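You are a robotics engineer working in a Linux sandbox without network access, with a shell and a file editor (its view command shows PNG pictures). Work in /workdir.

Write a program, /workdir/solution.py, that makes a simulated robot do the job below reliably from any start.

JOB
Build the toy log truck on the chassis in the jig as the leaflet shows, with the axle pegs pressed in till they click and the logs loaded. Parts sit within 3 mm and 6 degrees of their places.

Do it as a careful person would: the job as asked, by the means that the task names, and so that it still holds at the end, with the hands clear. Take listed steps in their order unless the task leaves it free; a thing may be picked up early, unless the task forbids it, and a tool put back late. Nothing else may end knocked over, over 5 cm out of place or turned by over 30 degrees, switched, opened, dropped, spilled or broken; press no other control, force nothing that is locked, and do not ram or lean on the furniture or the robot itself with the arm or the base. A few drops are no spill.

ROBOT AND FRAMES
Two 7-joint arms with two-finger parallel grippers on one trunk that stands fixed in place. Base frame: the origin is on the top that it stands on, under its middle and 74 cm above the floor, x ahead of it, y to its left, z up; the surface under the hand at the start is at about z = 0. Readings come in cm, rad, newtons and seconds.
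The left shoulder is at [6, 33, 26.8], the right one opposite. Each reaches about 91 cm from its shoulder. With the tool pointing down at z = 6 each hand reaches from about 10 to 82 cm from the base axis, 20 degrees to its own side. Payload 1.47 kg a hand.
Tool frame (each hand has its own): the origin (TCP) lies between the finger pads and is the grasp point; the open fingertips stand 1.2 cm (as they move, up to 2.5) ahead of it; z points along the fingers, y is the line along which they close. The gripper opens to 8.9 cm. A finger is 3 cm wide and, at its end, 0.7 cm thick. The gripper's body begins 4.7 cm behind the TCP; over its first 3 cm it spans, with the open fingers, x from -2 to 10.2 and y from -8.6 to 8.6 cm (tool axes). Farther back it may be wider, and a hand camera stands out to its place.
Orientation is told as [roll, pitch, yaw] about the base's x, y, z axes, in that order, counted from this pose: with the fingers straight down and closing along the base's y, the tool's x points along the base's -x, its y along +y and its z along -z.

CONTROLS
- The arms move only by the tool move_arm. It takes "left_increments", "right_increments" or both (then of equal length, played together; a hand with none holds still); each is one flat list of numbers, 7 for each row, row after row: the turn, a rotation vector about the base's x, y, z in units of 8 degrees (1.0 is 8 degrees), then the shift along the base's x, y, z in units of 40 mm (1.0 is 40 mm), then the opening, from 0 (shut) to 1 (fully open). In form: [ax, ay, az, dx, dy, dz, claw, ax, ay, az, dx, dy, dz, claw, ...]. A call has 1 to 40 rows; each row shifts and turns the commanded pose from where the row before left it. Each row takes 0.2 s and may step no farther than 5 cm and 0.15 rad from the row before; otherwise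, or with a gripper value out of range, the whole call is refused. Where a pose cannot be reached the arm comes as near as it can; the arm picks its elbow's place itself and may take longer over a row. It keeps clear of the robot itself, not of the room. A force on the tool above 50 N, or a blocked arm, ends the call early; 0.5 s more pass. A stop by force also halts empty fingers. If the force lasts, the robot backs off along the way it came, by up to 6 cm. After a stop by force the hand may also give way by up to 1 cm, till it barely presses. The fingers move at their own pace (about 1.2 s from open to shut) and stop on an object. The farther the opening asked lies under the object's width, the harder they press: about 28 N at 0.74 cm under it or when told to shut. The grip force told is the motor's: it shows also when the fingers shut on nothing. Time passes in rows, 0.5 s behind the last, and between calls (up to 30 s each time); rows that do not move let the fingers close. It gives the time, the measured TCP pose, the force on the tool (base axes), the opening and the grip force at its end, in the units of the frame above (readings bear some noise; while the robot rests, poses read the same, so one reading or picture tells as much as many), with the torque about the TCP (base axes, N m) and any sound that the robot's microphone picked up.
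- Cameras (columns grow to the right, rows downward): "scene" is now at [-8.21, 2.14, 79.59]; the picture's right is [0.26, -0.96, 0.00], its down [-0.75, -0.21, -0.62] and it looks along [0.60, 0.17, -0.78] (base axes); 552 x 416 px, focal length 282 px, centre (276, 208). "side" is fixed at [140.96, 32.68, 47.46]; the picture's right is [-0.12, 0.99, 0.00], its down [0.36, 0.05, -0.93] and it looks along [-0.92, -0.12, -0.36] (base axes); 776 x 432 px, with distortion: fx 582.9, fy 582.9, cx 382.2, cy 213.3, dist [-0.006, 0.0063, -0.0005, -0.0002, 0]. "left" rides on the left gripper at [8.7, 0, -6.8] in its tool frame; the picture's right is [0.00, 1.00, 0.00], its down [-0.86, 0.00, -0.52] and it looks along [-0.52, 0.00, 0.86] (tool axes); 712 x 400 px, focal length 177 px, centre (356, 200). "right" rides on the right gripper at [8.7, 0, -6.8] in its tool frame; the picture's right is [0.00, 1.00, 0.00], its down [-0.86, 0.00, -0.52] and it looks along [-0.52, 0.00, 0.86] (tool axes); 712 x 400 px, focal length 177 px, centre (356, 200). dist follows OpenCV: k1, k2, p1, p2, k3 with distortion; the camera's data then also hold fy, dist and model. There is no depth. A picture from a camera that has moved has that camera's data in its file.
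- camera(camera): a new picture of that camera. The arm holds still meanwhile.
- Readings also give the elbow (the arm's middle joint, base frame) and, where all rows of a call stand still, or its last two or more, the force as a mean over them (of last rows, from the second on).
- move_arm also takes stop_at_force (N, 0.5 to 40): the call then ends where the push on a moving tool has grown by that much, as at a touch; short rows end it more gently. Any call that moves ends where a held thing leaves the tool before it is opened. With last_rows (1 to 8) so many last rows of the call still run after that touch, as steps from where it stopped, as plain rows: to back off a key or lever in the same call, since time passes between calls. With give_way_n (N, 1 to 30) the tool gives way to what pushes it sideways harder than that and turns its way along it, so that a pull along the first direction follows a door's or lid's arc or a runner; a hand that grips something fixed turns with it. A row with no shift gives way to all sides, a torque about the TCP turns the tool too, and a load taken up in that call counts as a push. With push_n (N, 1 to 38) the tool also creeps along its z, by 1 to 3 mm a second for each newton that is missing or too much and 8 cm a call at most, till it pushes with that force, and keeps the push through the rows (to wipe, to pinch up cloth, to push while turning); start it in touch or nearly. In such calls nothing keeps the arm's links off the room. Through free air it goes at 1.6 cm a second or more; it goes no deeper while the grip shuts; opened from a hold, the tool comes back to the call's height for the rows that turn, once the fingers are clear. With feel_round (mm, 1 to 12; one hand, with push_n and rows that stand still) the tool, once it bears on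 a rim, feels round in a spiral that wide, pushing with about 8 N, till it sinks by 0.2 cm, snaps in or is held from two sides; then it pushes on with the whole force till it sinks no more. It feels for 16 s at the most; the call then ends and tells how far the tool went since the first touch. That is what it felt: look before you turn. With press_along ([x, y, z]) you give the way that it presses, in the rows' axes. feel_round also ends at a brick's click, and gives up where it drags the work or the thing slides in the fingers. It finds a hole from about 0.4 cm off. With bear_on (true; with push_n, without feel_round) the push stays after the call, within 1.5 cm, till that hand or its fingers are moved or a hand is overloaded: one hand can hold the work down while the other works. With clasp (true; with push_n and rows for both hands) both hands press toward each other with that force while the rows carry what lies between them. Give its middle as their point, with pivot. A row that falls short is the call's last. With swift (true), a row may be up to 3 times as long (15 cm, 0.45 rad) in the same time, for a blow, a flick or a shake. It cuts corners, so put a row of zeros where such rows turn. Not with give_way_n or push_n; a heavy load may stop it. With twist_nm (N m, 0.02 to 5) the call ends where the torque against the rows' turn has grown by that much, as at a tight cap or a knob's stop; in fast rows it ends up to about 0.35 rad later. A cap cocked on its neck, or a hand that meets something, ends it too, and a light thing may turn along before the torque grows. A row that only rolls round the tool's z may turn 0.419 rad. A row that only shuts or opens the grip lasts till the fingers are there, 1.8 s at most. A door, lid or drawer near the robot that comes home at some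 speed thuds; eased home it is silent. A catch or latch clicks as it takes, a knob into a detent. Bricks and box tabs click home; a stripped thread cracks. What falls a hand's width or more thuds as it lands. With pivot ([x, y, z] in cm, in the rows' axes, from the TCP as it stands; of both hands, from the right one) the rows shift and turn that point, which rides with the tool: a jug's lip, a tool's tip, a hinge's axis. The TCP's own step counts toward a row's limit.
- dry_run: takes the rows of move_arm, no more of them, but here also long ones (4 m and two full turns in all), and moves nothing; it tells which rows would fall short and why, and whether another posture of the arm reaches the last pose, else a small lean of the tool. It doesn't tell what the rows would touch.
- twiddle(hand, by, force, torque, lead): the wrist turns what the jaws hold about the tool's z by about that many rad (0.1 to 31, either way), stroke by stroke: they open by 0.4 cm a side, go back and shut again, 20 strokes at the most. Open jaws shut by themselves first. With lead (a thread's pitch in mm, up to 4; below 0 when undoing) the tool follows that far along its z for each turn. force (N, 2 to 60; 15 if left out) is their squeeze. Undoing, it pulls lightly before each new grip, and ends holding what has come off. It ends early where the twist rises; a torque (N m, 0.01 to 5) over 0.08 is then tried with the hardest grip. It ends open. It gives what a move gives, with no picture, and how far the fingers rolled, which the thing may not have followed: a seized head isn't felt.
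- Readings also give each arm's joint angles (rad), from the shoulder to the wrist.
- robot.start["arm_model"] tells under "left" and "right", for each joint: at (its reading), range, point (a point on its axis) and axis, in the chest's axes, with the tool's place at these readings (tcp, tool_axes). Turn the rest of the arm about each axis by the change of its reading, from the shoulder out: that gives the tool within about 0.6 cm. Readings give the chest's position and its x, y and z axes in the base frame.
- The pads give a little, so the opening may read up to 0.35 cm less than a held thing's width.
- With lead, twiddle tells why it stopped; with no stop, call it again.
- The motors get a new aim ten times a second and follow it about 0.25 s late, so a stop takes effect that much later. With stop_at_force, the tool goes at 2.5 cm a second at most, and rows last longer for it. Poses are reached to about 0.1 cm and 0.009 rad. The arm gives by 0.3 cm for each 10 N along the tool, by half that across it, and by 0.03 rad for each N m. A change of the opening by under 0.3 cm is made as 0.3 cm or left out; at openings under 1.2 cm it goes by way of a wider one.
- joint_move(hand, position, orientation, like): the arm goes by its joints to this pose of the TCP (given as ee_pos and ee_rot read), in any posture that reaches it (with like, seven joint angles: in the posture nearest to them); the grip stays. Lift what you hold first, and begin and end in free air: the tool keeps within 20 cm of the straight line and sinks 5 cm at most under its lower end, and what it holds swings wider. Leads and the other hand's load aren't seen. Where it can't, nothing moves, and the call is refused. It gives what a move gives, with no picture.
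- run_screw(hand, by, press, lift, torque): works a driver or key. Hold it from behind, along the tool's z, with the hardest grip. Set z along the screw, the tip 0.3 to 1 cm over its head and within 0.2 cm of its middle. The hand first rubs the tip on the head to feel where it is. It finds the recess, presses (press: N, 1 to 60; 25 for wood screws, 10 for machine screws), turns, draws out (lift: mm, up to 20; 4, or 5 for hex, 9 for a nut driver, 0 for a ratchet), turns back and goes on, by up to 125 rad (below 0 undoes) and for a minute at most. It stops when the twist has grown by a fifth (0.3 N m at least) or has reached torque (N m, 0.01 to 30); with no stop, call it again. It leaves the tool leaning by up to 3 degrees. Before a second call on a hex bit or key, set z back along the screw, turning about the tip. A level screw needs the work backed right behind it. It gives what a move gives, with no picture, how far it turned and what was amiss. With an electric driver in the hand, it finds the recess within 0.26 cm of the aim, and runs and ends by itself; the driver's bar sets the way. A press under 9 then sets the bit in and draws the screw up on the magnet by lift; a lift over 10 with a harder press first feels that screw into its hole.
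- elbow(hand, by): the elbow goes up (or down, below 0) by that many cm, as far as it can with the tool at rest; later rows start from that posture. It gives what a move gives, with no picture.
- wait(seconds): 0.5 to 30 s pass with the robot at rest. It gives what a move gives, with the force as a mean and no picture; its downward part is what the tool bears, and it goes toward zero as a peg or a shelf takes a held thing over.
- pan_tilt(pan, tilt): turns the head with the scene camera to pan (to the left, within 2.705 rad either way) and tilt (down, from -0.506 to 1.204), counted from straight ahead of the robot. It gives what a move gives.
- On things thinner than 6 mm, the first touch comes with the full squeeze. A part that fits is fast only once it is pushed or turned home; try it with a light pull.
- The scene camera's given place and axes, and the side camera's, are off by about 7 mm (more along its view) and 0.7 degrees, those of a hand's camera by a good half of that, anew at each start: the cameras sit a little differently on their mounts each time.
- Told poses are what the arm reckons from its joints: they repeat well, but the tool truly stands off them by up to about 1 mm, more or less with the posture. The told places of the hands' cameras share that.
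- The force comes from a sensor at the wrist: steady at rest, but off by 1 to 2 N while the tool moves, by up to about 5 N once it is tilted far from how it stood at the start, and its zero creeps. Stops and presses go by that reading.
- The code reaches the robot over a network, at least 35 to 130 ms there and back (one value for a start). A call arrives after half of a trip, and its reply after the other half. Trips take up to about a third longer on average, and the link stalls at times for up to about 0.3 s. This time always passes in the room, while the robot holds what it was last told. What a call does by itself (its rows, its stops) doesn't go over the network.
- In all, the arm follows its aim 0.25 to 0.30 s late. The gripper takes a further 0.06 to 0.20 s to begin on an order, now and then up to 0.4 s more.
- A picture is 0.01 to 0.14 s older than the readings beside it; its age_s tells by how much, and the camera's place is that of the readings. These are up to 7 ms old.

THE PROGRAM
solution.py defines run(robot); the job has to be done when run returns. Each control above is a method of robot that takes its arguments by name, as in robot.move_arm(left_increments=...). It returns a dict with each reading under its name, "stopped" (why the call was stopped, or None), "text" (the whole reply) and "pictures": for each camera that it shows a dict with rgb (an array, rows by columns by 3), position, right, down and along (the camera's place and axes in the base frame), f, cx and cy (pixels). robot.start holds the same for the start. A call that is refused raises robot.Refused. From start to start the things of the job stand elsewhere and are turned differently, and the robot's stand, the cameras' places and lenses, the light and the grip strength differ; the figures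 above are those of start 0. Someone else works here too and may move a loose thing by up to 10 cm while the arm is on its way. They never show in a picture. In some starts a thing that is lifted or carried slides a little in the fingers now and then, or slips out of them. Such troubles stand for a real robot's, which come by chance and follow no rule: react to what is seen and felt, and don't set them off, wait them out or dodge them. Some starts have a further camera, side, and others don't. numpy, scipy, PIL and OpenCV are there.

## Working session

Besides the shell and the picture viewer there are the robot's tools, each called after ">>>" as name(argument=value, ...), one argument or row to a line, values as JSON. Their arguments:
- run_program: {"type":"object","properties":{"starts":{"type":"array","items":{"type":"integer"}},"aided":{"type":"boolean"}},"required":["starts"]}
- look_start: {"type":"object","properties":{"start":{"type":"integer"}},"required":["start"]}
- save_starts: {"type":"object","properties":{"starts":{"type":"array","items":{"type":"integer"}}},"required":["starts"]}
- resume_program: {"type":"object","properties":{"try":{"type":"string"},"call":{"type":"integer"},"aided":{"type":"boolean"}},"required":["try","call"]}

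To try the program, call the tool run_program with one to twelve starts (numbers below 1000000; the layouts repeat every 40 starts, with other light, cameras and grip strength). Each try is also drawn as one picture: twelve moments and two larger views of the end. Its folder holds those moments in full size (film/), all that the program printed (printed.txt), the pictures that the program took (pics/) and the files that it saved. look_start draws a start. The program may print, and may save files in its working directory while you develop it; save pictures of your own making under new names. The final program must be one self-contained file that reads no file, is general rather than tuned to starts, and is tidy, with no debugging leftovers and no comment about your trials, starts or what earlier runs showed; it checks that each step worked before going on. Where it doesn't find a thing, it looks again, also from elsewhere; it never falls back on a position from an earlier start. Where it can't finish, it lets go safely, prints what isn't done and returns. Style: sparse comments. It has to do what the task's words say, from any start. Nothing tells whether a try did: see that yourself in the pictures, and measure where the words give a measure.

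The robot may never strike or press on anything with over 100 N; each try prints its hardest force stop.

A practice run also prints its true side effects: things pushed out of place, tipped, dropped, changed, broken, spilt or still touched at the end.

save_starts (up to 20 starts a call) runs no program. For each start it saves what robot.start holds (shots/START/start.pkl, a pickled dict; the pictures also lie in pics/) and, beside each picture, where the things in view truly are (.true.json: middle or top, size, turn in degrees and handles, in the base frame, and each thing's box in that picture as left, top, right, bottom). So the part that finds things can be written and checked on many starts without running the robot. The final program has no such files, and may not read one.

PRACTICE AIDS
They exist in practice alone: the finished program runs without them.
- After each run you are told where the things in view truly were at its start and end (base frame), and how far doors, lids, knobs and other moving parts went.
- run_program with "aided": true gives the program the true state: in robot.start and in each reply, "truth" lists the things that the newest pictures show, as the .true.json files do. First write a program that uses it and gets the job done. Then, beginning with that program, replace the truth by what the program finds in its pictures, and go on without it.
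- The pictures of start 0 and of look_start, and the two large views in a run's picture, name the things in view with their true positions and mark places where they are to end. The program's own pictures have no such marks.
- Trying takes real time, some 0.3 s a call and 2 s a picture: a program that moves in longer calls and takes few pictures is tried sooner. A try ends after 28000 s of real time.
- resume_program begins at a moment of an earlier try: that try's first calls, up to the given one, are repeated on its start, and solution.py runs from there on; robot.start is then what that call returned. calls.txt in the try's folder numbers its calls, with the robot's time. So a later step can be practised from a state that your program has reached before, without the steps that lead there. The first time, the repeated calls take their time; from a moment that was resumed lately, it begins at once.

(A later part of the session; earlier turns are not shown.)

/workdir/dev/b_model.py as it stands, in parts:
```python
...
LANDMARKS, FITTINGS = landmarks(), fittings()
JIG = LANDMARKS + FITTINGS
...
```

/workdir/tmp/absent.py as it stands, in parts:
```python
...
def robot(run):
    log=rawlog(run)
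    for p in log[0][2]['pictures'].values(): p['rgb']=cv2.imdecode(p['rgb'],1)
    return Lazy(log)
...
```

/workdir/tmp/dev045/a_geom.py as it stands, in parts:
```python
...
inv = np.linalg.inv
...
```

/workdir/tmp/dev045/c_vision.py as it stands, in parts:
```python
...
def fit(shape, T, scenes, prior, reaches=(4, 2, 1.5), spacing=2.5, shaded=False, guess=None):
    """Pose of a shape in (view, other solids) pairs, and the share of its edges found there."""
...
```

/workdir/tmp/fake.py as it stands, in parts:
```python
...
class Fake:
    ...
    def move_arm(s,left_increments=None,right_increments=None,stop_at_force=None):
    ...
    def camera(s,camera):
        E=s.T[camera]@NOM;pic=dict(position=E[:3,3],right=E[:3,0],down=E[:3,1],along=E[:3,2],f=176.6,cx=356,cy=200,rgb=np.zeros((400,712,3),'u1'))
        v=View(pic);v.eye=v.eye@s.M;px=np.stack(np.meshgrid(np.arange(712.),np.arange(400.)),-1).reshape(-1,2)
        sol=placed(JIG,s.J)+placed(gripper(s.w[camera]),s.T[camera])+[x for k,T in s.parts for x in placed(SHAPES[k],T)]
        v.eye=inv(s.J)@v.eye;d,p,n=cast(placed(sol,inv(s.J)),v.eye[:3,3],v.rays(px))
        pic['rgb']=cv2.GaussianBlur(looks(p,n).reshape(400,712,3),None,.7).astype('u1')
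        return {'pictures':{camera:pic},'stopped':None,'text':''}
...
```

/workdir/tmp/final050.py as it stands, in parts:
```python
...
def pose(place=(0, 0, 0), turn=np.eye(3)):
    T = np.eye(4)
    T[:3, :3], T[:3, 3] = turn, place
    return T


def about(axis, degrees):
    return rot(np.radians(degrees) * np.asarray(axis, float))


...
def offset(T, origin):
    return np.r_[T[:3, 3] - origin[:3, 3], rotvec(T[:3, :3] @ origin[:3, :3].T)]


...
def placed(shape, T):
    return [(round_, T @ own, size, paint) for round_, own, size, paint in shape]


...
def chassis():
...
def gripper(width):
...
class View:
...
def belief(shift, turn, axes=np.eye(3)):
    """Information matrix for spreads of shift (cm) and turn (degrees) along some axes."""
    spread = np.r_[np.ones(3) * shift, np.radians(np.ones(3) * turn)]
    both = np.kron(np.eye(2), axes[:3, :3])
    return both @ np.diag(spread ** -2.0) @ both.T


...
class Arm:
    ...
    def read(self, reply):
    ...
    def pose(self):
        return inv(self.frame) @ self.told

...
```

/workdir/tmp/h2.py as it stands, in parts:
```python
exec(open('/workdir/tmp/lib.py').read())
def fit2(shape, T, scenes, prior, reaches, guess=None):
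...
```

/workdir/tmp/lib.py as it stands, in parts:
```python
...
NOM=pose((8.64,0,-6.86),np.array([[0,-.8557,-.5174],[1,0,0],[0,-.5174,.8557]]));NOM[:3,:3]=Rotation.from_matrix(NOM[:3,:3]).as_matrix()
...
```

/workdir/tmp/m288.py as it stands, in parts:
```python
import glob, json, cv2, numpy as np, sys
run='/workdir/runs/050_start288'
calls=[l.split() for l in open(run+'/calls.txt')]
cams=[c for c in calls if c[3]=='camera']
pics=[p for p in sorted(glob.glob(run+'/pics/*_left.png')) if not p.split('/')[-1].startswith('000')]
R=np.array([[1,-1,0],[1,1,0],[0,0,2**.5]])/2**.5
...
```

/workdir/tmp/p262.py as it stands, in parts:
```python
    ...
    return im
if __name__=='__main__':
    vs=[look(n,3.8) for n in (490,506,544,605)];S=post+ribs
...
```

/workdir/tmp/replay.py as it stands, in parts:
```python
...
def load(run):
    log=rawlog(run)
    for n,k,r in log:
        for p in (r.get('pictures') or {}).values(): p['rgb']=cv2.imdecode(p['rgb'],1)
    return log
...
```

```bash
cd /workdir && grep -n "JIG" runs/051_start288/notes.txt; tail -32 runs/051_start288/notes.txt | cut -c1-190; cat runs/051_start288/calls.txt | sed -n 112,146p | tr '\n' '|'; cat > tmp/probe.py <<'E'
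import numpy as np, pickle
R=np.array([[1,-1,0],[1,1,0],[0,0,2**.5]])/2**.5
O=np.array([54.05,21.5,0])
np.set_printoptions(precision=2,suppress=True,linewidth=200)
def tell(tag,r):
    print(tag,(np.array(r['left_ee_pos'])-O)@R,np.array(r['left_ee_rot']),'F',(np.array(r['left_force'])@R).round(1),'M',np.array(r['left_wrist_torque'])@R,'w',r['left_width'],r['left_grasp_force'],r.get('heard'),(r.get('stopped') or '')[:20])
    for t in r.get('truth') or []:
        if 'centre' in t:
            c=(np.array(t['centre'])-O)@R
            if abs(c[0]+6.2)<1.5 and -9<c[1]<-3: print('   ',t['name'][-5:],c,{k:v for k,v in t.items() if k in('tilt','yaw','size')})
def run(robot):
    tell('start',robot.start)
    r=robot.camera(camera='left');tell('cam',r)
    print([t for t in r['truth'] if 'peg' in t['name']][:1])
E
cp tmp/probe.py solution.py
```

```text
4:[20 37s] JIG [53.97, 21.53, 0.02] [ 0.14  0.09 44.86] cam [ 9.18  0.07 -7.47] [0.87 0.89 0.97 0.88 0.81]
[114 178s] creep - [ 0.02 -0.2   0.07] [0.1 0.2 0.1] 0.99 F [-0.1 -1.4 -0.1] w 0.0
[115 179s] creep - [-0.1  -0.17  0.03] [-0.1  0.1  0. ] 4.46 F [-0.2 -4.9  0. ] w 0.0
[116 180s] creep - [-0.07 -0.16  0.08] [-0.4  0.1 -0. ] 7.00 F [-0.2 -7.4  0. ] w 0.0
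[117 181s] creep - [-0.01 -0.07  0.03] [-0.4  0.2 -0.1] 7.71 F [-0.6 -8.1 -0.1] w 0.0
[118 182s] creep - [-0.06  0.05  0.02] [-0.4  0.1 -0.1] 9.41 F [-0.8 -9.8  0.3] w 0.0
[118 182s] creep - [-0.06 -1.95  0.02] [-0.4  0.1 -0.1] 9.41 F [-0.8 -9.8  0.3] w 0.0
[119 183s] creep - [-0.08 -1.87  0.1 ] [-0.8  0.2 -0.2] 12.02 F [ -0.8 -12.4   0.2] w 0.0
[120 183s] creep - [-0.06 -1.84  0.1 ] [-0.8  0.2 -0.2] 13.58 F [ -1.  -14.    0.3] w 0.0
[121 184s] creep - [ 0.02 -1.36 -0.09] [-0.4  0.2 -0.1] 7.92 F [-1.7 -8.3  0.4] w 0.0
[122 185s] creep - [-0.02 -1.13 -0.05] [-0.4  0.2 -0.1] 8.98 F [-1.3 -9.4  0.3] w 0.0
[123 186s] creep - [-0.01 -0.86 -0.01] [-0.4  0.2 -0.1] 8.49 F [-2.  -8.9  0.4] w 0.0
[124 187s] TEXT move_arm heard: snap
[124 187s] creep - [ 0.02 -0.71  0.  ] [-0.5  0.2 -0.2] 9.84 F [ -2.9 -10.3   0.1] w 0.0
[125 188s] pressed peg [-0.04  0.08 -0.03] [-0.5  0.2 -0.2] 1.00 F [-1.8 -9.9  0.2] w 0.0
[145 221s] OVERVIEW [0.92 0.91 0.96 0.82 0.82]
[145 221s] stock <0.13 -0.07 -0.02 t91 y-3> wheel [-0.01  0.1   0.01] [-0.8  0.   0.2] 0.87 jig [0.06 0.06 0.03] 0.92
[145 221s] stock <0.09 -0.04 0.01 t90 y-180> wheel [-0.04 -0.05 -0.01] [0.4 0.  0.2] 0.81 jig [0.06 0.06 0.03] 0.92
[145 221s] stock <0.09 -0.04 -0.01 t90 y0> wheel [-0.06 -0.02 -0.02] [-0.2 -0.  -0.7] 0.94 jig [0.06 0.06 0.03] 0.92
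[145 221s] stock <0.07 -0.04 -0.00 t90 y-180> wheel [-0.05 -0.05 -0.02] [-0.8  0.  -0.2] 0.96 jig [0.06 0.06 0.03] 0.92
[145 221s] stock <0.13 -0.05 -0.01 t91 y-178> peg [-0.06 -0.    0.03] [ 0.7 -0.   0.1] 0.83 jig [0.06 0.06 0.03] 0.92
[145 221s] stock <0.10 -0.05 -0.21 t91 y-179> peg [ 0.03 -0.01  0.07] [-3.3 -0.  -1.6] 0.88 jig [0.06 0.06 0.03] 0.92
[145 221s] stock <0.09 0.00 -0.17 t91 y-179> peg [0.05 0.02 0.04] [-2.9  0.  -0.8] 0.87 jig [0.06 0.06 0.03] 0.92
[145 221s] stock <0.10 -0.04 0.02 t0 y90> stake [ 0.02 -0.05  0.04] [-1.1 -0.2 -0. ] 0.81 jig [0.06 0.06 0.03] 0.92
[145 221s] stock <0.10 -0.05 -0.00 t0 y90> stake [-0.01 -0.04  0.05] [-0.4  0.3  0. ] 0.83 jig [0.06 0.06 0.03] 0.92
[145 221s] stock <0.12 -0.07 0.02 t0 y90> stake [ 0.01 -0.04  0.05] [-1.   0.2 -0. ] 0.90 jig [0.06 0.06 0.03] 0.92
[145 221s] stock <0.11 -0.08 0.01 t0 y90> stake [-0.02 -0.05  0.05] [-1.4  0.7 -0. ] 0.85 jig [0.06 0.06 0.03] 0.92
[145 221s] stock <0.10 -0.13 -0.10 t90 y90> log [-0.07  0.06  0.02] [ 0.  -0.  -0.2] 0.90 jig [0.06 0.06 0.03] 0.92
[145 221s] stock <0.08 -0.16 -0.22 t90 y90> log [-0.07  0.1   0.12] [ 0.  -0.2  0. ] 0.75 jig [0.06 0.06 0.03] 0.92
[145 221s] stock <0.10 -0.00 -0.14 t90 y90> log [-0.05  0.    0.07] [0. 0. 0.] 0.90 jig [0.06 0.06 0.03] 0.92
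[145 221s] stock <0.17 -0.11 0.00 t0 y29> cab [ 0.01  0.   -0.02] [-0.1  0.   0. ] 0.88 jig [0.06 0.06 0.03] 0.92
[146 223s] END [] [53.97, 21.53, 0.02] [ 0.14  0.09 44.86]
[146 223s] real 254 MB 241
112 172.5 s move_arm|113 176.3 s move_arm|114 178.3 s move_arm|115 179.2 s move_arm|116 180.0 s move_arm|117 180.9 s move_arm|118 181.7 s move_arm|119 182.6 s move_arm|120 183.4 s move_arm|121 184.2 s move_arm|122 185.2 s move_arm|123 186.1 s move_arm|124 186.9 s move_arm|125 187.8 s move_arm|126 189.0 s move_arm|127 190.1 s move_arm|128 191.7 s move_arm|129 191.8 s camera|130 193.3 s move_arm|131 194.2 s move_arm|132 198.0 s move_arm|133 198.2 s camera|134 203.1 s move_arm|135 204.5 s move_arm|136 204.6 s camera|137 208.8 s move_arm|138 209.8 s move_arm|139 211.5 s joint_move|140 212.7 s move_arm|141 212.8 s camera|142 217.0 s move_arm|143 217.1 s camera|144 221.1 s move_arm|145 221.2 s camera|146 223.4 s move_arm|
```

>>> resume_program(
  try="050_start288",
  call=132,
  aided=true,
)

```text
start 288: the program crashed; ended at 188 s after 1 calls; force stops 0; side effects: truck peg is still touched; picture: runs/052_start288/film.png
truly, at the start (base frame, cm): log truck cab middle [63.0, -7.6, 4.3], turned 74.0 degrees; walnut truck wheel middle [66.8, 8.8, 3.9], turned 45.0 degrees; walnut truck wheel middle [41.3, 34.2, 3.9], turned 45.0 degrees; walnut truck wheel middle [61.1, 3.1, 3.9], turned 45.0 degrees; walnut truck wheel middle [35.7, 28.6, 3.9], turned 45.0 degrees; red stake middle [72.1, 3.5, 4.3], turned 135.0 degrees; red stake middle [68.2, -0.4, 4.3], turned 135.0 degrees; red stake middle [76.0, -0.4, 4.3], turned 135.0 degrees; red stake middle [72.1, -4.3, 4.3], turned 135.0 degrees; oak toy log middle [31.2, 34.6, 2.5], turned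 135.0 degrees; oak toy log middle [27.3, 38.5, 2.5], turned 135.0 degrees; oak toy log middle [39.3, 47.0, 2.5], turned 135.0 degrees; headed axle peg middle [74.9, 17.0, 3.2], turned -136.0 degrees; headed axle peg middle [49.6, 42.3, 3.2], turned -135.0 degrees; headed axle peg middle [71.3, 13.5, 3.2], turned -136.0 degrees; headed axle peg middle [46.1, 38.8, 3.2], turned -135.0 degrees
truly, at the end (base frame, cm): log truck cab middle [63.0, -7.6, 4.3], turned 74.0 degrees; walnut truck wheel middle [62.1, 23.0, 3.9], turned -141.0 degrees; walnut truck wheel middle [55.5, 29.5, 3.9], turned -136.0 degrees; walnut truck wheel middle [53.0, 13.9, 3.9], turned 44.0 degrees; walnut truck wheel middle [46.4, 20.5, 3.9], turned 37.0 degrees; red stake middle [72.1, 3.5, 4.3], turned 135.0 degrees; red stake middle [68.2, -0.4, 4.3], turned 135.0 degrees; red stake middle [76.0, -0.4, 4.3], turned 135.0 degrees; red stake middle [72.1, -4.3, 4.3], turned 135.0 degrees; oak toy log middle [31.2, 34.6, 2.5], turned 135.0 degrees; oak toy log middle [27.3, 38.5, 2.5], turned 135.0 degrees; oak toy log middle [39.3, 47.0, 2.5], turned 135.0 degrees; headed axle peg middle [74.8, 17.0, 3.2], turned -134.0 degrees; headed axle peg middle [49.6, 42.4, 3.2], turned -134.0 degrees; headed axle peg middle [53.9, 12.9, 4.0], turned -147.0 degrees; headed axle peg middle [46.1, 38.8, 3.2], turned -134.0 degrees
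start [-6.19 -8.16  5.78] [-0.    0.29  2.36] F [ -1.1 -10.    1.6] M [ 0.02 -0.05  0.04] w 1.43 23.6 None 
    wheel [-6.12 -4.63  3.9 ] {'size': [5.0, 5.0, 1.4], 'yaw': 44.0, 'tilt': 91}
    e peg [-6.19 -5.98  4.  ] {'size': [1.5, 1.5, 4.5], 'yaw': -148.0, 'tilt': 87}
Traceback (most recent call last):
  File "solution.py", line 13, in run
    r=robot.camera(camera='left');tell('cam',r)
                                  ~~~~^^^^^^^^^
  File "solution.py", line 6, in tell
    print(tag,(np.array(r['left_ee_pos'])-O)@R,np.array(r['left_ee_rot']),'F',(np.array(r['left_force'])@R).round(1),'M',np.array(r['left_wrist_torque'])@R,'w',r['left_width'],r['left_grasp_force'],r.get('heard'),(r.get('stopped') or '')[:20])
                        ~^^^^^^^^^^^^^^^
KeyError: 'left_ee_pos'
```

```bash
cd /workdir && cat > tmp/probe.py <<'E'
import numpy as np, pickle
R=np.array([[1,-1,0],[1,1,0],[0,0,2**.5]])/2**.5
O=np.array([54.05,21.5,0])
np.set_printoptions(precision=2,suppress=True,linewidth=200)
def tell(tag,r):
    s=''
    for t in r.get('truth') or []:
        if 'centre' in t:
            c=(np.array(t['centre'])-O)@R
            if abs(c[0]+6.2)<1.5 and -9<c[1]<-3: s+=f" | {t['name'][-3:]} {c} t{t['tilt']} y{t['yaw']}"
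    print(tag,(np.array(r['left_ee_pos'])-O)@R,'F',(np.array(r['left_force'])@R).round(1),r.get('heard') or '',(r.get('stopped') or '')[:20],s)
def mv(robot,d,w,n=1,**k):
    r=robot.move_arm(left_increments=[0,0,0,*(R@np.array(d,float)/4/n),w/8.88]*n,**k);tell(str(d),r);return r
E
cat tmp/probe.py > solution.py; cat >> solution.py <<'E'
def run(robot):
    tell('start',robot.start);w=0.56
    for d in [(0,-.15,0),(.15,0,0),(.15,0,0),(-.3,0,0),(-.15,0,0),(-.15,0,0),(.3,0,0),(0,0,-.15),(0,0,-.15),(0,0,-.15),(0,0,.3),(0,.15,0),(0,.15,0),(0,.15,0)]:
        mv(robot,d,w)
E
```

```text
(no output)
```

>>> resume_program(
  try="050_start288",
  call=132,
  aided=true,
)

```text
start 288: the program ran to its end; ended at 199 s after 14 calls; force stops 0; side effects: truck peg is still touched; picture: runs/053_start288/film.png
truly, at the start (base frame, cm): log truck cab middle [63.0, -7.6, 4.3], turned 74.0 degrees; walnut truck wheel middle [66.8, 8.8, 3.9], turned 45.0 degrees; walnut truck wheel middle [41.3, 34.2, 3.9], turned 45.0 degrees; walnut truck wheel middle [61.1, 3.1, 3.9], turned 45.0 degrees; walnut truck wheel middle [35.7, 28.6, 3.9], turned 45.0 degrees; red stake middle [72.1, 3.5, 4.3], turned 135.0 degrees; red stake middle [68.2, -0.4, 4.3], turned 135.0 degrees; red stake middle [76.0, -0.4, 4.3], turned 135.0 degrees; red stake middle [72.1, -4.3, 4.3], turned 135.0 degrees; oak toy log middle [31.2, 34.6, 2.5], turned 135.0 degrees; oak toy log middle [27.3, 38.5, 2.5], turned 135.0 degrees; oak toy log middle [39.3, 47.0, 2.5], turned 135.0 degrees; headed axle peg middle [74.9, 17.0, 3.2], turned -136.0 degrees; headed axle peg middle [49.6, 42.3, 3.2], turned -135.0 degrees; headed axle peg middle [71.3, 13.5, 3.2], turned -136.0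 degrees; headed axle peg middle [46.1, 38.8, 3.2], turned -135.0 degrees
truly, at the end (base frame, cm): log truck cab middle [63.0, -7.6, 4.3], turned 74.0 degrees; walnut truck wheel middle [62.1, 23.0, 3.9], turned -141.0 degrees; walnut truck wheel middle [55.5, 29.5, 3.9], turned -136.0 degrees; walnut truck wheel middle [53.0, 13.9, 3.9], turned 43.0 degrees; walnut truck wheel middle [46.4, 20.5, 3.9], turned 36.0 degrees; red stake middle [72.1, 3.5, 4.3], turned 135.0 degrees; red stake middle [68.2, -0.4, 4.3], turned 135.0 degrees; red stake middle [76.0, -0.4, 4.3], turned 135.0 degrees; red stake middle [72.1, -4.3, 4.3], turned 135.0 degrees; oak toy log middle [31.2, 34.6, 2.5], turned 135.0 degrees; oak toy log middle [27.3, 38.5, 2.5], turned 135.0 degrees; oak toy log middle [39.3, 47.0, 2.5], turned 135.0 degrees; headed axle peg middle [74.8, 17.0, 3.2], turned -135.0 degrees; headed axle peg middle [49.6, 42.4, 3.2], turned -134.0 degrees; headed axle peg middle [54.0, 13.0, 4.0], turned -141.0 degrees; headed axle peg middle [46.1, 38.8, 3.2], turned -134.0 degrees
start [-6.19 -8.16  5.78] F [ -1.1 -10.    1.6]    | eel [-6.12 -4.63  3.9 ] t91 y44.0 | peg [-6.19 -5.98  4.  ] t87 y-148.0
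(0, -0.15, 0) [-6.15 -8.17  5.72] F [-1.5 -7.3  1.5]    | eel [-6.12 -4.63  3.9 ] t90 y45.0 | peg [-6.12 -5.9   4.  ] t87 y-144.0
(0.15, 0, 0) [-6.1  -8.17  5.71] F [-3.  -7.8  0.9]    | eel [-6.12 -4.63  3.9 ] t90 y45.0 | peg [-6.05 -5.98  4.  ] t87 y-144.0
(0.15, 0, 0) [-5.95 -8.17  5.7 ] F [-3.1 -6.9  1.1]    | eel [-5.98 -4.63  3.9 ] t90 y44.0 | peg [-5.9  -5.98  4.  ] t88 y-142.0
(-0.3, 0, 0) [-6.05 -8.15  5.71] F [-0.1 -7.9  0.7]    | eel [-5.98 -4.63  3.9 ] t90 y44.0 | peg [-6.05 -5.98  4.  ] t88 y-143.0
(-0.15, 0, 0) [-6.12 -8.14  5.7 ] F [ 1.3 -6.7  0.6]    | eel [-6.05 -4.7   3.9 ] t90 y45.0 | peg [-6.05 -5.98  4.  ] t88 y-144.0
(-0.15, 0, 0) [-6.17 -8.14  5.71] F [ 2.2 -7.8  0. ]    | eel [-6.12 -4.63  3.9 ] t90 y45.0 | peg [-6.05 -5.98  4.  ] t88 y-145.0
(0.3, 0, 0) [-6.13 -8.14  5.69] F [-0.8 -6.   1. ]    | eel [-6.12 -4.63  3.9 ] t90 y45.0 | peg [-6.05 -5.98  4.  ] t88 y-144.0
(0, 0, -0.15) [-6.12 -8.11  5.61] F [-1.  -5.5  1.6]    | eel [-6.12 -4.63  3.9 ] t90 y45.0 | peg [-6.05 -5.98  3.9 ] t89 y-139.0
(0, 0, -0.15) [-6.11 -8.12  5.51] F [-0.1 -5.9  2.4]    | eel [-6.12 -4.63  3.9 ] t90 y46.0 | peg [-6.05 -5.98  3.9 ] t90 y-134.0
(0, 0, -0.15) [-6.1  -8.1   5.43] F [-1.3 -4.5  3.8]    | eel [-6.12 -4.63  3.9 ] t89 y47.0 | peg [-6.05 -5.98  3.8 ] t92 y-126.0
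(0, 0, 0.3) [-6.1  -8.09  5.46] F [-0.9 -6.4 -0.2]    | eel [-6.12 -4.63  3.9 ] t90 y47.0 | peg [-6.05 -5.98  3.8 ] t92 y-127.0
(0, 0.15, 0) [-6.1  -8.1   5.51] F [-0.6 -8.8 -0.5]    | eel [-6.12 -4.63  3.9 ] t90 y45.0 | peg [-6.05 -5.98  3.9 ] t91 y-130.0
(0, 0.15, 0) [-6.14 -8.09  5.58] F [ -0.1 -11.2  -0.7]    | eel [-6.12 -4.63  3.9 ] t90 y45.0 | peg [-6.05 -5.98  3.9 ] t90 y-134.0
(0, 0.15, 0) [-6.14 -8.03  5.71] F [ -0.8 -13.2   0.3]    | eel [-6.12 -4.63  3.9 ] t91 y43.0 | peg [-6.05 -5.98  4.  ] t88 y-141.0
```

```bash
cd /workdir && cat tmp/probe.py > solution.py; cat >> solution.py <<'E'
def q(robot,d,w=0.56,n=1):
    return robot.move_arm(left_increments=[0,0,0,*(R@np.array(d,float)/4/n),w/8.88]*n)
def pos(r): return (np.array(r['left_ee_pos'])-O)@R
def run(robot):
    tell('start',robot.start)
    r=robot.start
    for dx,dz in [(0,0),(0,.12),(0,.24),(-.12,0),(-.24,0),(.15,0),(0,-.12),(-.15,.15),(.15,.15),(0,.36),(0,-.24)]:
        aim=np.array([-6.17+dx,-8.45,5.6+dz])
        r=q(robot,(0,-.6,0),n=2)
        for _ in range(3):
            e=aim-pos(r)
            if np.abs(e).max()<.04: break
            r=q(robot,.9*e)
        tell(f'try {dx} {dz}',r)
        for _ in range(6):
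            r=q(robot,(0,.22,0))
            if (np.array(r['left_force'])@R)[1]<-7 or pos(r)[1]>-7.75: break
        tell('     ->',r)
E
```

```text
(no output)
```

>>> resume_program(
  try="050_start288",
  call=132,
  aided=true,
)

```text
start 288: the program ran to its end; ended at 256 s after 77 calls; force stops 0; side effects: truck peg is still touched; picture: runs/054_start288/film.png
truly, at the start (base frame, cm): log truck cab middle [63.0, -7.6, 4.3], turned 74.0 degrees; walnut truck wheel middle [66.8, 8.8, 3.9], turned 45.0 degrees; walnut truck wheel middle [41.3, 34.2, 3.9], turned 45.0 degrees; walnut truck wheel middle [61.1, 3.1, 3.9], turned 45.0 degrees; walnut truck wheel middle [35.7, 28.6, 3.9], turned 45.0 degrees; red stake middle [72.1, 3.5, 4.3], turned 135.0 degrees; red stake middle [68.2, -0.4, 4.3], turned 135.0 degrees; red stake middle [76.0, -0.4, 4.3], turned 135.0 degrees; red stake middle [72.1, -4.3, 4.3], turned 135.0 degrees; oak toy log middle [31.2, 34.6, 2.5], turned 135.0 degrees; oak toy log middle [27.3, 38.5, 2.5], turned 135.0 degrees; oak toy log middle [39.3, 47.0, 2.5], turned 135.0 degrees; headed axle peg middle [74.9, 17.0, 3.2], turned -136.0 degrees; headed axle peg middle [49.6, 42.3, 3.2], turned -135.0 degrees; headed axle peg middle [71.3, 13.5, 3.2], turned -136.0 degrees; headed axle peg middle [46.1, 38.8, 3.2], turned -135.0 degrees
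truly, at the end (base frame, cm): log truck cab middle [63.0, -7.6, 4.3], turned 74.0 degrees; walnut truck wheel middle [62.1, 23.0, 3.9], turned -140.0 degrees; walnut truck wheel middle [55.5, 29.5, 3.9], turned -136.0 degrees; walnut truck wheel middle [52.8, 14.0, 3.9], turned 37.0 degrees; walnut truck wheel middle [46.4, 20.5, 3.9], turned 37.0 degrees; red stake middle [72.1, 3.5, 4.3], turned 135.0 degrees; red stake middle [68.2, -0.4, 4.3], turned 135.0 degrees; red stake middle [76.0, -0.4, 4.3], turned 135.0 degrees; red stake middle [72.1, -4.3, 4.3], turned 135.0 degrees; oak toy log middle [31.2, 34.6, 2.5], turned 135.0 degrees; oak toy log middle [27.3, 38.5, 2.5], turned 135.0 degrees; oak toy log middle [39.3, 47.0, 2.5], turned 135.0 degrees; headed axle peg middle [74.8, 17.0, 3.2], turned -135.0 degrees; headed axle peg middle [49.6, 42.4, 3.2], turned -134.0 degrees; headed axle peg middle [53.9, 13.0, 3.8], turned -125.0 degrees; headed axle peg middle [46.1, 38.8, 3.2], turned -134.0 degrees
-8.48  5.72] F [-0.4 -0.6  0.5]    | eel [-6.12 -4.63  4.  ] t91 y43.0 | peg [-6.05 -6.26  4.  ] t89 y-138.0
     -> [-6.17 -8.17  5.8 ] F [ 0.4 -7.4 -0.2]    | eel [-6.19 -4.42  4.  ] t94 y35.0 | peg [-6.12 -5.9   4.1 ] t88 y-141.0
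try 0 0.24 [-6.14 -8.41  5.83] F [-0.2 -0.8  0.5]    | eel [-6.12 -4.63  4.  ] t90 y44.0 | peg [-6.12 -6.19  4.1 ] t89 y-139.0
     -> [-6.22 -8.14  6.06] F [-0.4 -8.2 -0.3]    | eel [-6.19 -4.42  4.1 ] t94 y35.0 | peg [-6.19 -5.98  4.3 ] t86 y-149.0
try -0.12 0 [-6.29 -8.46  5.59] F [1.1 0.6 1.8]    | eel [-6.19 -4.7   3.9 ] t87 y52.0 | peg [-6.19 -6.26  3.9 ] t90 y-136.0
     -> [-6.36 -8.17  5.6 ] F [  0.9 -10.    1.3]    | eel [-6.19 -4.56  3.9 ] t91 y43.0 | peg [-6.33 -5.98  3.9 ] t89 y-138.0
try -0.24 0 [-6.45 -8.44  5.58] F [ 0.1 -0.3  0.5]    | eel [-6.33 -4.7   4.  ] t89 y47.0 | peg [-6.4  -6.19  4.  ] t92 y-129.0
     -> [-6.48 -8.14  5.73] F [ 0.2 -8.1 -0.5]    | eel [-6.33 -4.56  4.  ] t90 y43.0 | peg [-6.33 -5.98  4.1 ] t90 y-137.0
try 0.15 0 [-5.95 -8.41  5.62] F [-0.9 -0.6  1. ]    | eel [-5.9 -4.7  4. ] t90 y46.0 | peg [-5.9  -6.26  4.  ] t90 y-134.0
     -> [-6.02 -8.13  5.78] F [-0.1 -8.9 -0.4]    | eel [-5.98 -4.49  4.  ] t91 y41.0 | peg [-5.9  -5.98  4.1 ] t89 y-140.0
try 0 -0.12 [-6.15 -8.4   5.49] F [-0.7 -1.4  2.9]    | eel [-6.12 -4.49  3.9 ] t90 y44.0 | peg [-6.12 -6.19  3.8 ] t90 y-133.0
     -> [-6.22 -8.14  5.56] F [ 0.1 -9.7 -0.4]    | eel [-6.19 -4.56  3.9 ] t90 y45.0 | peg [-6.19 -5.98  3.9 ] t90 y-135.0
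try -0.15 0.15 [-6.31 -8.44  5.71] F [-0.2 -0.5  0.3]    | eel [-6.19 -4.7   4.1 ] t89 y49.0 | peg [-6.26 -6.33  4.1 ] t91 y-130.0
     -> [-6.31 -8.09  6.  ] F [-0.4 -9.8  0.1]    | eel [-6.26 -4.35  4.2 ] t94 y32.0 | peg [-6.26 -5.9   4.2 ] t88 y-143.0
try 0.15 0.15 [-6.06 -8.51  5.7 ] F [-0.4 -0.1  0.4]    | eel [-5.98 -4.77  4.  ] t87 y57.0 | peg [-5.98 -6.33  4.  ] t89 y-139.0
     -> [-6.05 -8.11  5.84] F [ 0.  -8.1 -0.7]    | eel [-6.05 -4.56  4.  ] t93 y37.0 | peg [-6.05 -5.98  4.1 ] t87 y-145.0
try 0 0.36 [-6.24 -8.42  5.96] F [-0.3 -0.4  0.1]    | eel [-6.19 -4.7   4.1 ] t90 y45.0 | peg [-6.19 -6.26  4.2 ] t88 y-143.0
     -> [-6.23 -8.1   6.07] F [ 0.  -7.2 -0.3]    | eel [-6.19 -4.42  4.2 ] t94 y35.0 | peg [-6.19 -5.98  4.3 ] t87 y-147.0
try 0 -0.24 [-6.15 -8.49  5.37] F [-1.1 -1.6  2.6]    | eel [-6.12 -4.63  3.9 ] t90 y45.0 | peg [-6.12 -6.33  3.8 ] t92 y-126.0
     -> [-6.19 -8.1   5.41] F [-0.6 -8.3  1.4]    | eel [-6.19 -4.42  3.9 ] t93 y37.0 | peg [-6.19 -5.98  3.8 ] t93 y-125.0
```

```bash
cd /workdir && grep -n -A16 "TAKE peg" runs/051_start288/notes.txt | cut -c1-170; ls -d runs/0[34]*/notes.txt | wc -l; grep -h "insert peg" runs/0[2-4]*/notes.txt | sed 's/.*\] \([-0-9.]*\) F.*/\1/' | sort -n | awk '{b=int($1*10+10)/10-1; c[b]++} END{for(k in c) print k,c[k]}' | sort -n
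```

```text
50:[92 147s] TAKE peg [  6.5  -19.     3.21] px -1.20 depth 1.15 head -90 lean 15 roll 0 st 0.88 bend 0.72 tw 36 cost 2.2 w 1.46 room 1.6
51-[95 151s] pick <0.16 -0.06 0.05 t90 y-179> peg [-0.04  0.   -0.04] [ 0.9 -0.  -0.1] 0.99 jig [0.03 0.01 0.02] 0.87
52-[100 160s] held <0.09 -0.21 0.08 t90 y-178> peg [-0.01 -0.02 -0.02] [ 1.3  0.  -0.1] 0.99 jig [ 0.04 -0.07  0.04] 0.92
53-[103 165s] creep peg [-0.03 -0.44 -0.  ] [-0.3 -0.1  0.1] -2.12 F [-0.2  1.9 -0.6] w 1.43
54-[104 165s] creep peg [-0.02 -0.42 -0.01] [-0.1  0.3  0.1] 0.78 F [-0.6 -1.  -0.2] w 1.43
55-[105 166s] creep peg [ 0.   -0.19 -0.03] [-0.2  0.3  0. ] 3.04 F [-1.7 -3.3 -0.1] w 1.43
56-[106 167s] creep peg [-0.02 -0.06  0.05] [-0.2  0.3  0. ] 2.97 F [-0.9 -3.2 -0.6] w 1.43
57-[107 168s] creep peg [-0.03 -0.03  0.01] [-0.3  0.3  0.1] 4.32 F [-1.1 -4.5 -0.1] w 1.43
58-[107 168s] insert peg [-0.04 -0.04  0.13] [-0.3  0.3  0.1] 0.03 F [-1.1 -4.5 -0.1] w 1.43
59-[111 171s] done <0.09 -0.10 -0.04 t91 y-2> wheel [ 0.03 -0.02  0.03] [-0.7 -0.  -0.5] 1.00 jig [ 0.04  0.09 -0.05] 0.96
60-[111 171s] done <0.13 -0.20 0.12 t87 y-191> peg [ 0.01 -0.12 -0.  ] [-0.9  0.   0.5] 0.99 jig [ 0.04  0.09 -0.05] 0.96
61-[114 178s] creep - [ 0.02 -0.2   0.07] [0.1 0.2 0.1] 0.99 F [-0.1 -1.4 -0.1] w 0.0
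62-[115 179s] creep - [-0.1  -0.17  0.03] [-0.1  0.1  0. ] 4.46 F [-0.2 -4.9  0. ] w 0.0
63-[116 180s] creep - [-0.07 -0.16  0.08] [-0.4  0.1 -0. ] 7.00 F [-0.2 -7.4  0. ] w 0.0
64-[117 181s] creep - [-0.01 -0.07  0.03] [-0.4  0.2 -0.1] 7.71 F [-0.6 -8.1 -0.1] w 0.0
65-[118 182s] creep - [-0.06  0.05  0.02] [-0.4  0.1 -0.1] 9.41 F [-0.8 -9.8  0.3] w 0.0
66-[118 182s] creep - [-0.06 -1.95  0.02] [-0.4  0.1 -0.1] 9.41 F [-0.8 -9.8  0.3] w 0.0
38
-0.3 3
-0.2 6
-0.1 30
0 144
0.1 8
0.2 2
0.3 3
0.4 5
0.5 1
0.7 4
0.8 2
0.9 2
1 5
1.1 9
1.6 4
1.7 12
1.8 40
1.9 14
```

```bash
cd /workdir && sed -n 1,217p dev/c_vision.py | grep -n "def \|class " ; grep -n -A42 "^def fit" dev/c_vision.py; grep -n -A22 "^class View" dev/c_vision.py; cat tmp/lib.py | head -50; cat runs/050_start288/pics/149_left.json
```

```text
7:def tone(rgb):
13:class View:
14:    def __init__(self, picture):
22:    def project(self, points):
27:    def rays(self, pixels):
31:    def shows(self, pixels, depth, margin=2):
34:    def sample(self, pixels, image=None):
40:def hit_box(o, d, size):
47:def hit_cone(o, d, size):
66:def cast(solids, origin, rays):
82:def looks(paint, normal, white=255.0):
87:def white_level(view):
93:def outlines(solids, view, spacing):
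126:class Edges:
132:    def __init__(self, view, solids, others, reach, spacing=2.5, shaded=False):
161:    def search(self, contrasts, reach):
183:    def terms(self, motion, centre):
193:def belief(shift, turn, axes=np.eye(3)):
200:def fit(shape, T, scenes, prior, reaches=(4, 2, 1.5), spacing=2.5, shaded=False, guess=None):
200:def fit(shape, T, scenes, prior, reaches=(4, 2, 1.5), spacing=2.5, shaded=False, guess=None):
201-    """Pose of a shape in (view, other solids) pairs, and the share of its edges found there."""
202-    expected, T = T, T if guess is None else guess
203-    support = 0.0
204-    for reach in reaches:
205-        start = T
206-        found = [Edges(view, placed(shape, T), others, reach, spacing, shaded) for view, others in scenes]
207-        weight = np.concatenate([e.weight for e in found])
208-        if len(weight) < 6:
209-            return T, 0.0
210-        for scale in np.geomspace(reach, max(0.4, reach / 4), 5):
211-            residual, slopes = map(np.concatenate, zip(*[e.terms(T @ inv(start), T[:3, 3]) for e in found]))
212-            w = weight / (1 + (residual / scale) ** 2) ** 2 * 1.5 / max(1.0, scale) ** 2
213-            T = nudged(T, np.linalg.solve(slopes.T * w @ slopes + prior,
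214-                                          slopes.T @ (w * residual) - prior @ offset(T, expected)))
215-        support = np.mean(np.minimum(1, 2.5 * weight) * np.exp(-(residual / 1.2) ** 4))
216-    return T, support
217-
13:class View:
14-    def __init__(self, picture):
15-        axes = np.column_stack([picture['right'], picture['down'], picture['along']])
16-        self.eye = pose(picture['position'], Rotation.from_matrix(axes).as_matrix())
17-        self.rgb = np.ascontiguousarray(picture['rgb'], np.float32)
18-        self.f = np.array([picture['f'], picture.get('fy', picture['f'])], float)
19-        self.centre = np.array([picture['cx'], picture['cy']], float) - 0.5
20-        self.size, self.white = np.array(self.rgb.shape[1::-1]), 255.0
21-
22-    def project(self, points):
23-        local = (points - self.eye[:3, 3]) @ self.eye[:3, :3]
24-        depth = local[..., 2]
25-        return local[..., :2] / np.maximum(depth, 0.1)[..., None] * self.f + self.centre, depth
26-
27-    def rays(self, pixels):
28-        flat = (pixels - self.centre) / self.f
29-        return np.concatenate([flat, np.ones_like(flat[..., :1])], -1) @ self.eye[:3, :3].T
30-
31-    def shows(self, pixels, depth, margin=2):
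32-        return (depth > 1) & (pixels > margin).all(-1) & (pixels < self.size - 1 - margin).all(-1)
33-
34-    def sample(self, pixels, image=None):
35-        pixels = pixels.astype(np.float32)
import sys,glob,pickle,time
for f in sorted(glob.glob('/workdir/dev/[a-h]_*.py')): exec(compile(open(f).read(),f,'exec'))
np.set_printoptions(precision=3,suppress=True,linewidth=170)
NOM=pose((8.64,0,-6.86),np.array([[0,-.8557,-.5174],[1,0,0],[0,-.5174,.8557]]));NOM[:3,:3]=Rotation.from_matrix(NOM[:3,:3]).as_matrix()
def draw(view,es,box=None,s=3,gam=.7):
    x0,y0,x1,y1=box or (0,0,*view.size)
    im=cv2.resize(view.rgb[y0:y1,x0:x1,::-1].astype('u1'),None,fx=s,fy=s,interpolation=cv2.INTER_CUBIC)
    im=(255*(im/255.)**gam).astype('u1')
    for e in es:
        for p,n,d,w in zip(e.pixels,e.across,e.shift,e.weight):
            a=(p-[x0,y0]+.5)*s-.5;b=a+n*d*s
            if w>.1: cv2.line(im,tuple((a*16).astype(int)),tuple((b*16).astype(int)),(0,255,255),1,cv2.LINE_AA,4)
            cv2.circle(im,tuple((a*16).astype(int)),14,(0,255,0) if w>.1 else (0,0,255),-1,cv2.LINE_AA,4)
    return im
def sheet(ims,cols,name='/workdir/tmp/f.png'):
    h=max(i.shape[0] for i in ims);w=max(i.shape[1] for i in ims)
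    ims=[cv2.copyMakeBorder(i,0,h-i.shape[0],0,w-i.shape[1],0) for i in ims]
    while len(ims)%cols: ims.append(ims[0]*0)
    cv2.imwrite(name,np.vstack([np.hstack(ims[k:k+cols]) for k in range(0,len(ims),cols)]))
{"position": [63.18, 3.81, 14.45], "right": [-0.704, -0.7102, 0.0049], "down": [-0.6805, 0.6764, 0.2818], "along": [-0.2035, 0.1951, -0.9595], "f": 176.6, "cx": 356.0, "cy": 200.0, "age_s": 0.019}
```

```bash
cd /workdir && export OMP_NUM_THREADS=1 OPENBLAS_NUM_THREADS=1; cat > tmp/ch.py <<'E'
exec(open('/workdir/tmp/lib.py').read())
import json
def views(run):
    calls=[l.split() for l in open(run+'/calls.txt')]
    cams=[c for c in calls if c[3]=='camera']
    pics=[p for p in sorted(glob.glob(run+'/pics/*_left.png')) if not p.split('/')[-1].startswith('000')]
    for c,p in zip(cams,pics):
        d=json.load(open(p.replace('.png','.json')));d['rgb']=cv2.imread(p)[...,::-1]
        v=View(d);v.eye=inv(pose((54.05,21.5,0),about(Z,45)))@v.eye;yield int(c[0]),v
CH=chassis();REST=LANDMARKS[len(CH):]+FITTINGS
if __name__=='__main__':
  run='/workdir/runs/'+sys.argv[1]
  for n,v in views(run):
    if not int(sys.argv[2])<=n<=int(sys.argv[3]): continue
    g=placed(gripper(4.0),v.eye@inv(NOM))
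    E,s=fit(JIG,np.eye(4),[(v,g)],belief(1,2),(10,6,3,2,1.5));v.eye=inv(E)@v.eye
    g=placed(gripper(4.0),v.eye@inv(NOM))
    E,s=fit(REST,np.eye(4),[(v,g+CH)],belief(.3,1),(3,2,1.5));v.eye=inv(E)@v.eye
    C,s2=fit(CH,np.eye(4),[(v,g+REST)],belief(.5,3),(5,3,2,1.5))
    o=offset(C,np.eye(4));print(n,v.eye[:3,3].round(0),f'{s:.2f} {s2:.2f}',o[:3].round(2),np.degrees(o[3:]).round(1))
E
python3 tmp/ch.py 050_start288 0 200
```

```text
5 [ 2. -1. 38.] 0.65 0.96 [0.02 0.05 0.15] [ 0.6 -0.2 -0. ]
8 [ 2. -1. 37.] 0.67 0.92 [ 0.05 -0.08  0.21] [-0.6 -0.8  0. ]
13 [ 8. -1. 27.] 0.75 0.98 [ 0.03 -0.    0.11] [-0.1 -0.4 -0.1]
16 [  4. -14.  20.] 0.67 0.96 [ 0.02 -0.01  0.04] [ 0.2  0.1 -0.1]
18 [-5.  0. 23.] 0.59 0.95 [0.04 0.02 0.1 ] [ 0.3 -0.3 -0. ]
20 [ -0. -15.  28.] 0.69 0.76 [-0.03  0.17 -0.17] [ 0.7  0.5 -0.3]
23 [-11. -32.  20.] 0.62 0.86 [-0.01  0.03  0.02] [ 0.1  0.1 -0. ]
26 [ -6. -20.  20.] 0.68 0.78 [ 0.01 -0.01 -0.01] [-0.1  0.  -0. ]
29 [-23. -34.  34.] 0.62 0.90 [ 0.03 -0.01 -0.08] [-0.2 -0.6 -0.5]
32 [ -0. -28.  17.] 0.65 0.52 [-0.04  0.08 -0.07] [-0.5  0.1  0. ]
37 [  9. -16.  14.] 0.74 0.80 [-0.02  0.04  0.01] [0.3 0.2 0. ]
44 [ 10. -15.  17.] 0.72 0.86 [-0.07  0.05 -0.  ] [ 0.4  0.1 -0. ]
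47 [-0. 10. 17.] 0.68 0.00 [0. 0. 0.] [0. 0. 0.]
52 [ 9. -2. 14.] 0.70 0.83 [0.01 0.05 0.03] [0.2 0.1 0. ]
60 [10. -3. 17.] 0.77 0.88 [-0.    0.03  0.05] [0.2 0.1 0. ]
63 [-8. 10. 17.] 0.62 0.00 [0. 0. 0.] [0. 0. 0.]
69 [-9. -2. 14.] 0.67 0.75 [-0.02  0.04  0.06] [ 0. -0.  0.]
78 [-10.  -3.  17.] 0.66 0.78 [-0.02  0.03  0.05] [0.2 0.1 0. ]
81 [ -8. -28.  17.] 0.66 0.74 [ 0.01  0.17 -0.03] [ 0.5 -0.1 -0.2]
86 [ -9. -16.  15.] 0.62 0.60 [-0.   0.1  0. ] [ 0.4 -0.3 -0.6]
93 [ -9. -14.  14.] 0.33 0.22 [-0.29 -0.12  0.17] [2.4 0.9 1.6]
100 [ -9. -13.  14.] 0.33 0.63 [ 0.82  0.19 -0.39] [-5.8 -1.1 -3. ]
106 [ -9. -14.  14.] 0.33 0.30 [ 0.07 -0.2   0.15] [0.1 0.3 2.8]
109 [ -9. -15.  15.] 0.63 0.35 [ 0.1  -0.1   0.19] [ 0.6  0.7 -0.3]
117 [-10. -14.  18.] 0.68 0.75 [-0.02 -0.25  0.32] [-4.3 -0.1 -0.9]
120 [  7. -27.  19.] 0.70 0.00 [0. 0. 0.] [0. 0. 0.]
126 [ -6. -19.  15.] 0.71 0.15 [ 0.11 -0.03  0.14] [-0.6 -0.8 -0.1]
136 [ -6. -15.  20.] 0.73 0.62 [-0.01 -0.25  0.34] [-4.2 -0.1 -1.1]
149 [ 2. -1. 38.] 0.67 0.81 [ 0.03 -0.14  0.38] [-2.6 -0.3 -1.1]
152 [ 8. -1. 28.] 0.72 0.82 [ 0.02 -0.16  0.34] [-2.9 -0.2 -1.1]
155 [  3. -15.  20.] 0.43 0.86 [-0.07 -0.72  0.41] [-4.1 -0.4 -1.2]
160 [-5. -0. 24.] 0.59 0.80 [ 0.01 -0.15  0.35] [-2.6 -0.3 -1.1]
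162 [  0. -15.  29.] 0.77 0.60 [ 0.01 -0.05  0.12] [-3.2  0.3 -0.8]
165 [10.  0. 20.] 0.75 0.78 [ 0.01 -0.25  0.36] [-4.2  0.1 -1.1]
168 [ 3.  9. 20.] 0.78 0.75 [-0.   -0.32  0.37] [-4.8 -0.  -1. ]
170 [15. 12. 20.] 0.69 0.68 [ 0.01 -0.31  0.34] [-4.6  0.1 -1.1]
173 [ -4. -11.  20.] 0.68 0.85 [-0.02 -0.26  0.35] [-4.2 -0.1 -1.1]
175 [-5.  5. 26.] 0.74 0.75 [-0.03 -0.36  0.37] [-5.  -0.  -1.1]
178 [ 5. -7. 20.] 0.70 0.83 [ 0.03 -0.24  0.33] [-4.1  0.4 -1. ]
180 [ -4. -12.  20.] 0.65 0.84 [-0.01 -0.27  0.35] [-4.2  0.  -1.1]
182 [-5.  5. 26.] 0.72 0.75 [-0.03 -0.3   0.4 ] [-4.3  0.  -1.1]
185 [ 5. -8. 20.] 0.70 0.82 [ 0.02 -0.24  0.34] [-4.1  0.2 -1.1]
188 [ -6. -19.  16.] 0.59 0.63 [-0.08 -0.26  0.35] [-4.3 -0.3 -1.6]
199 [ -6. -17.  19.] 0.68 0.62 [-0.13 -0.36  0.4 ] [-4.6 -0.2 -1.3]
```

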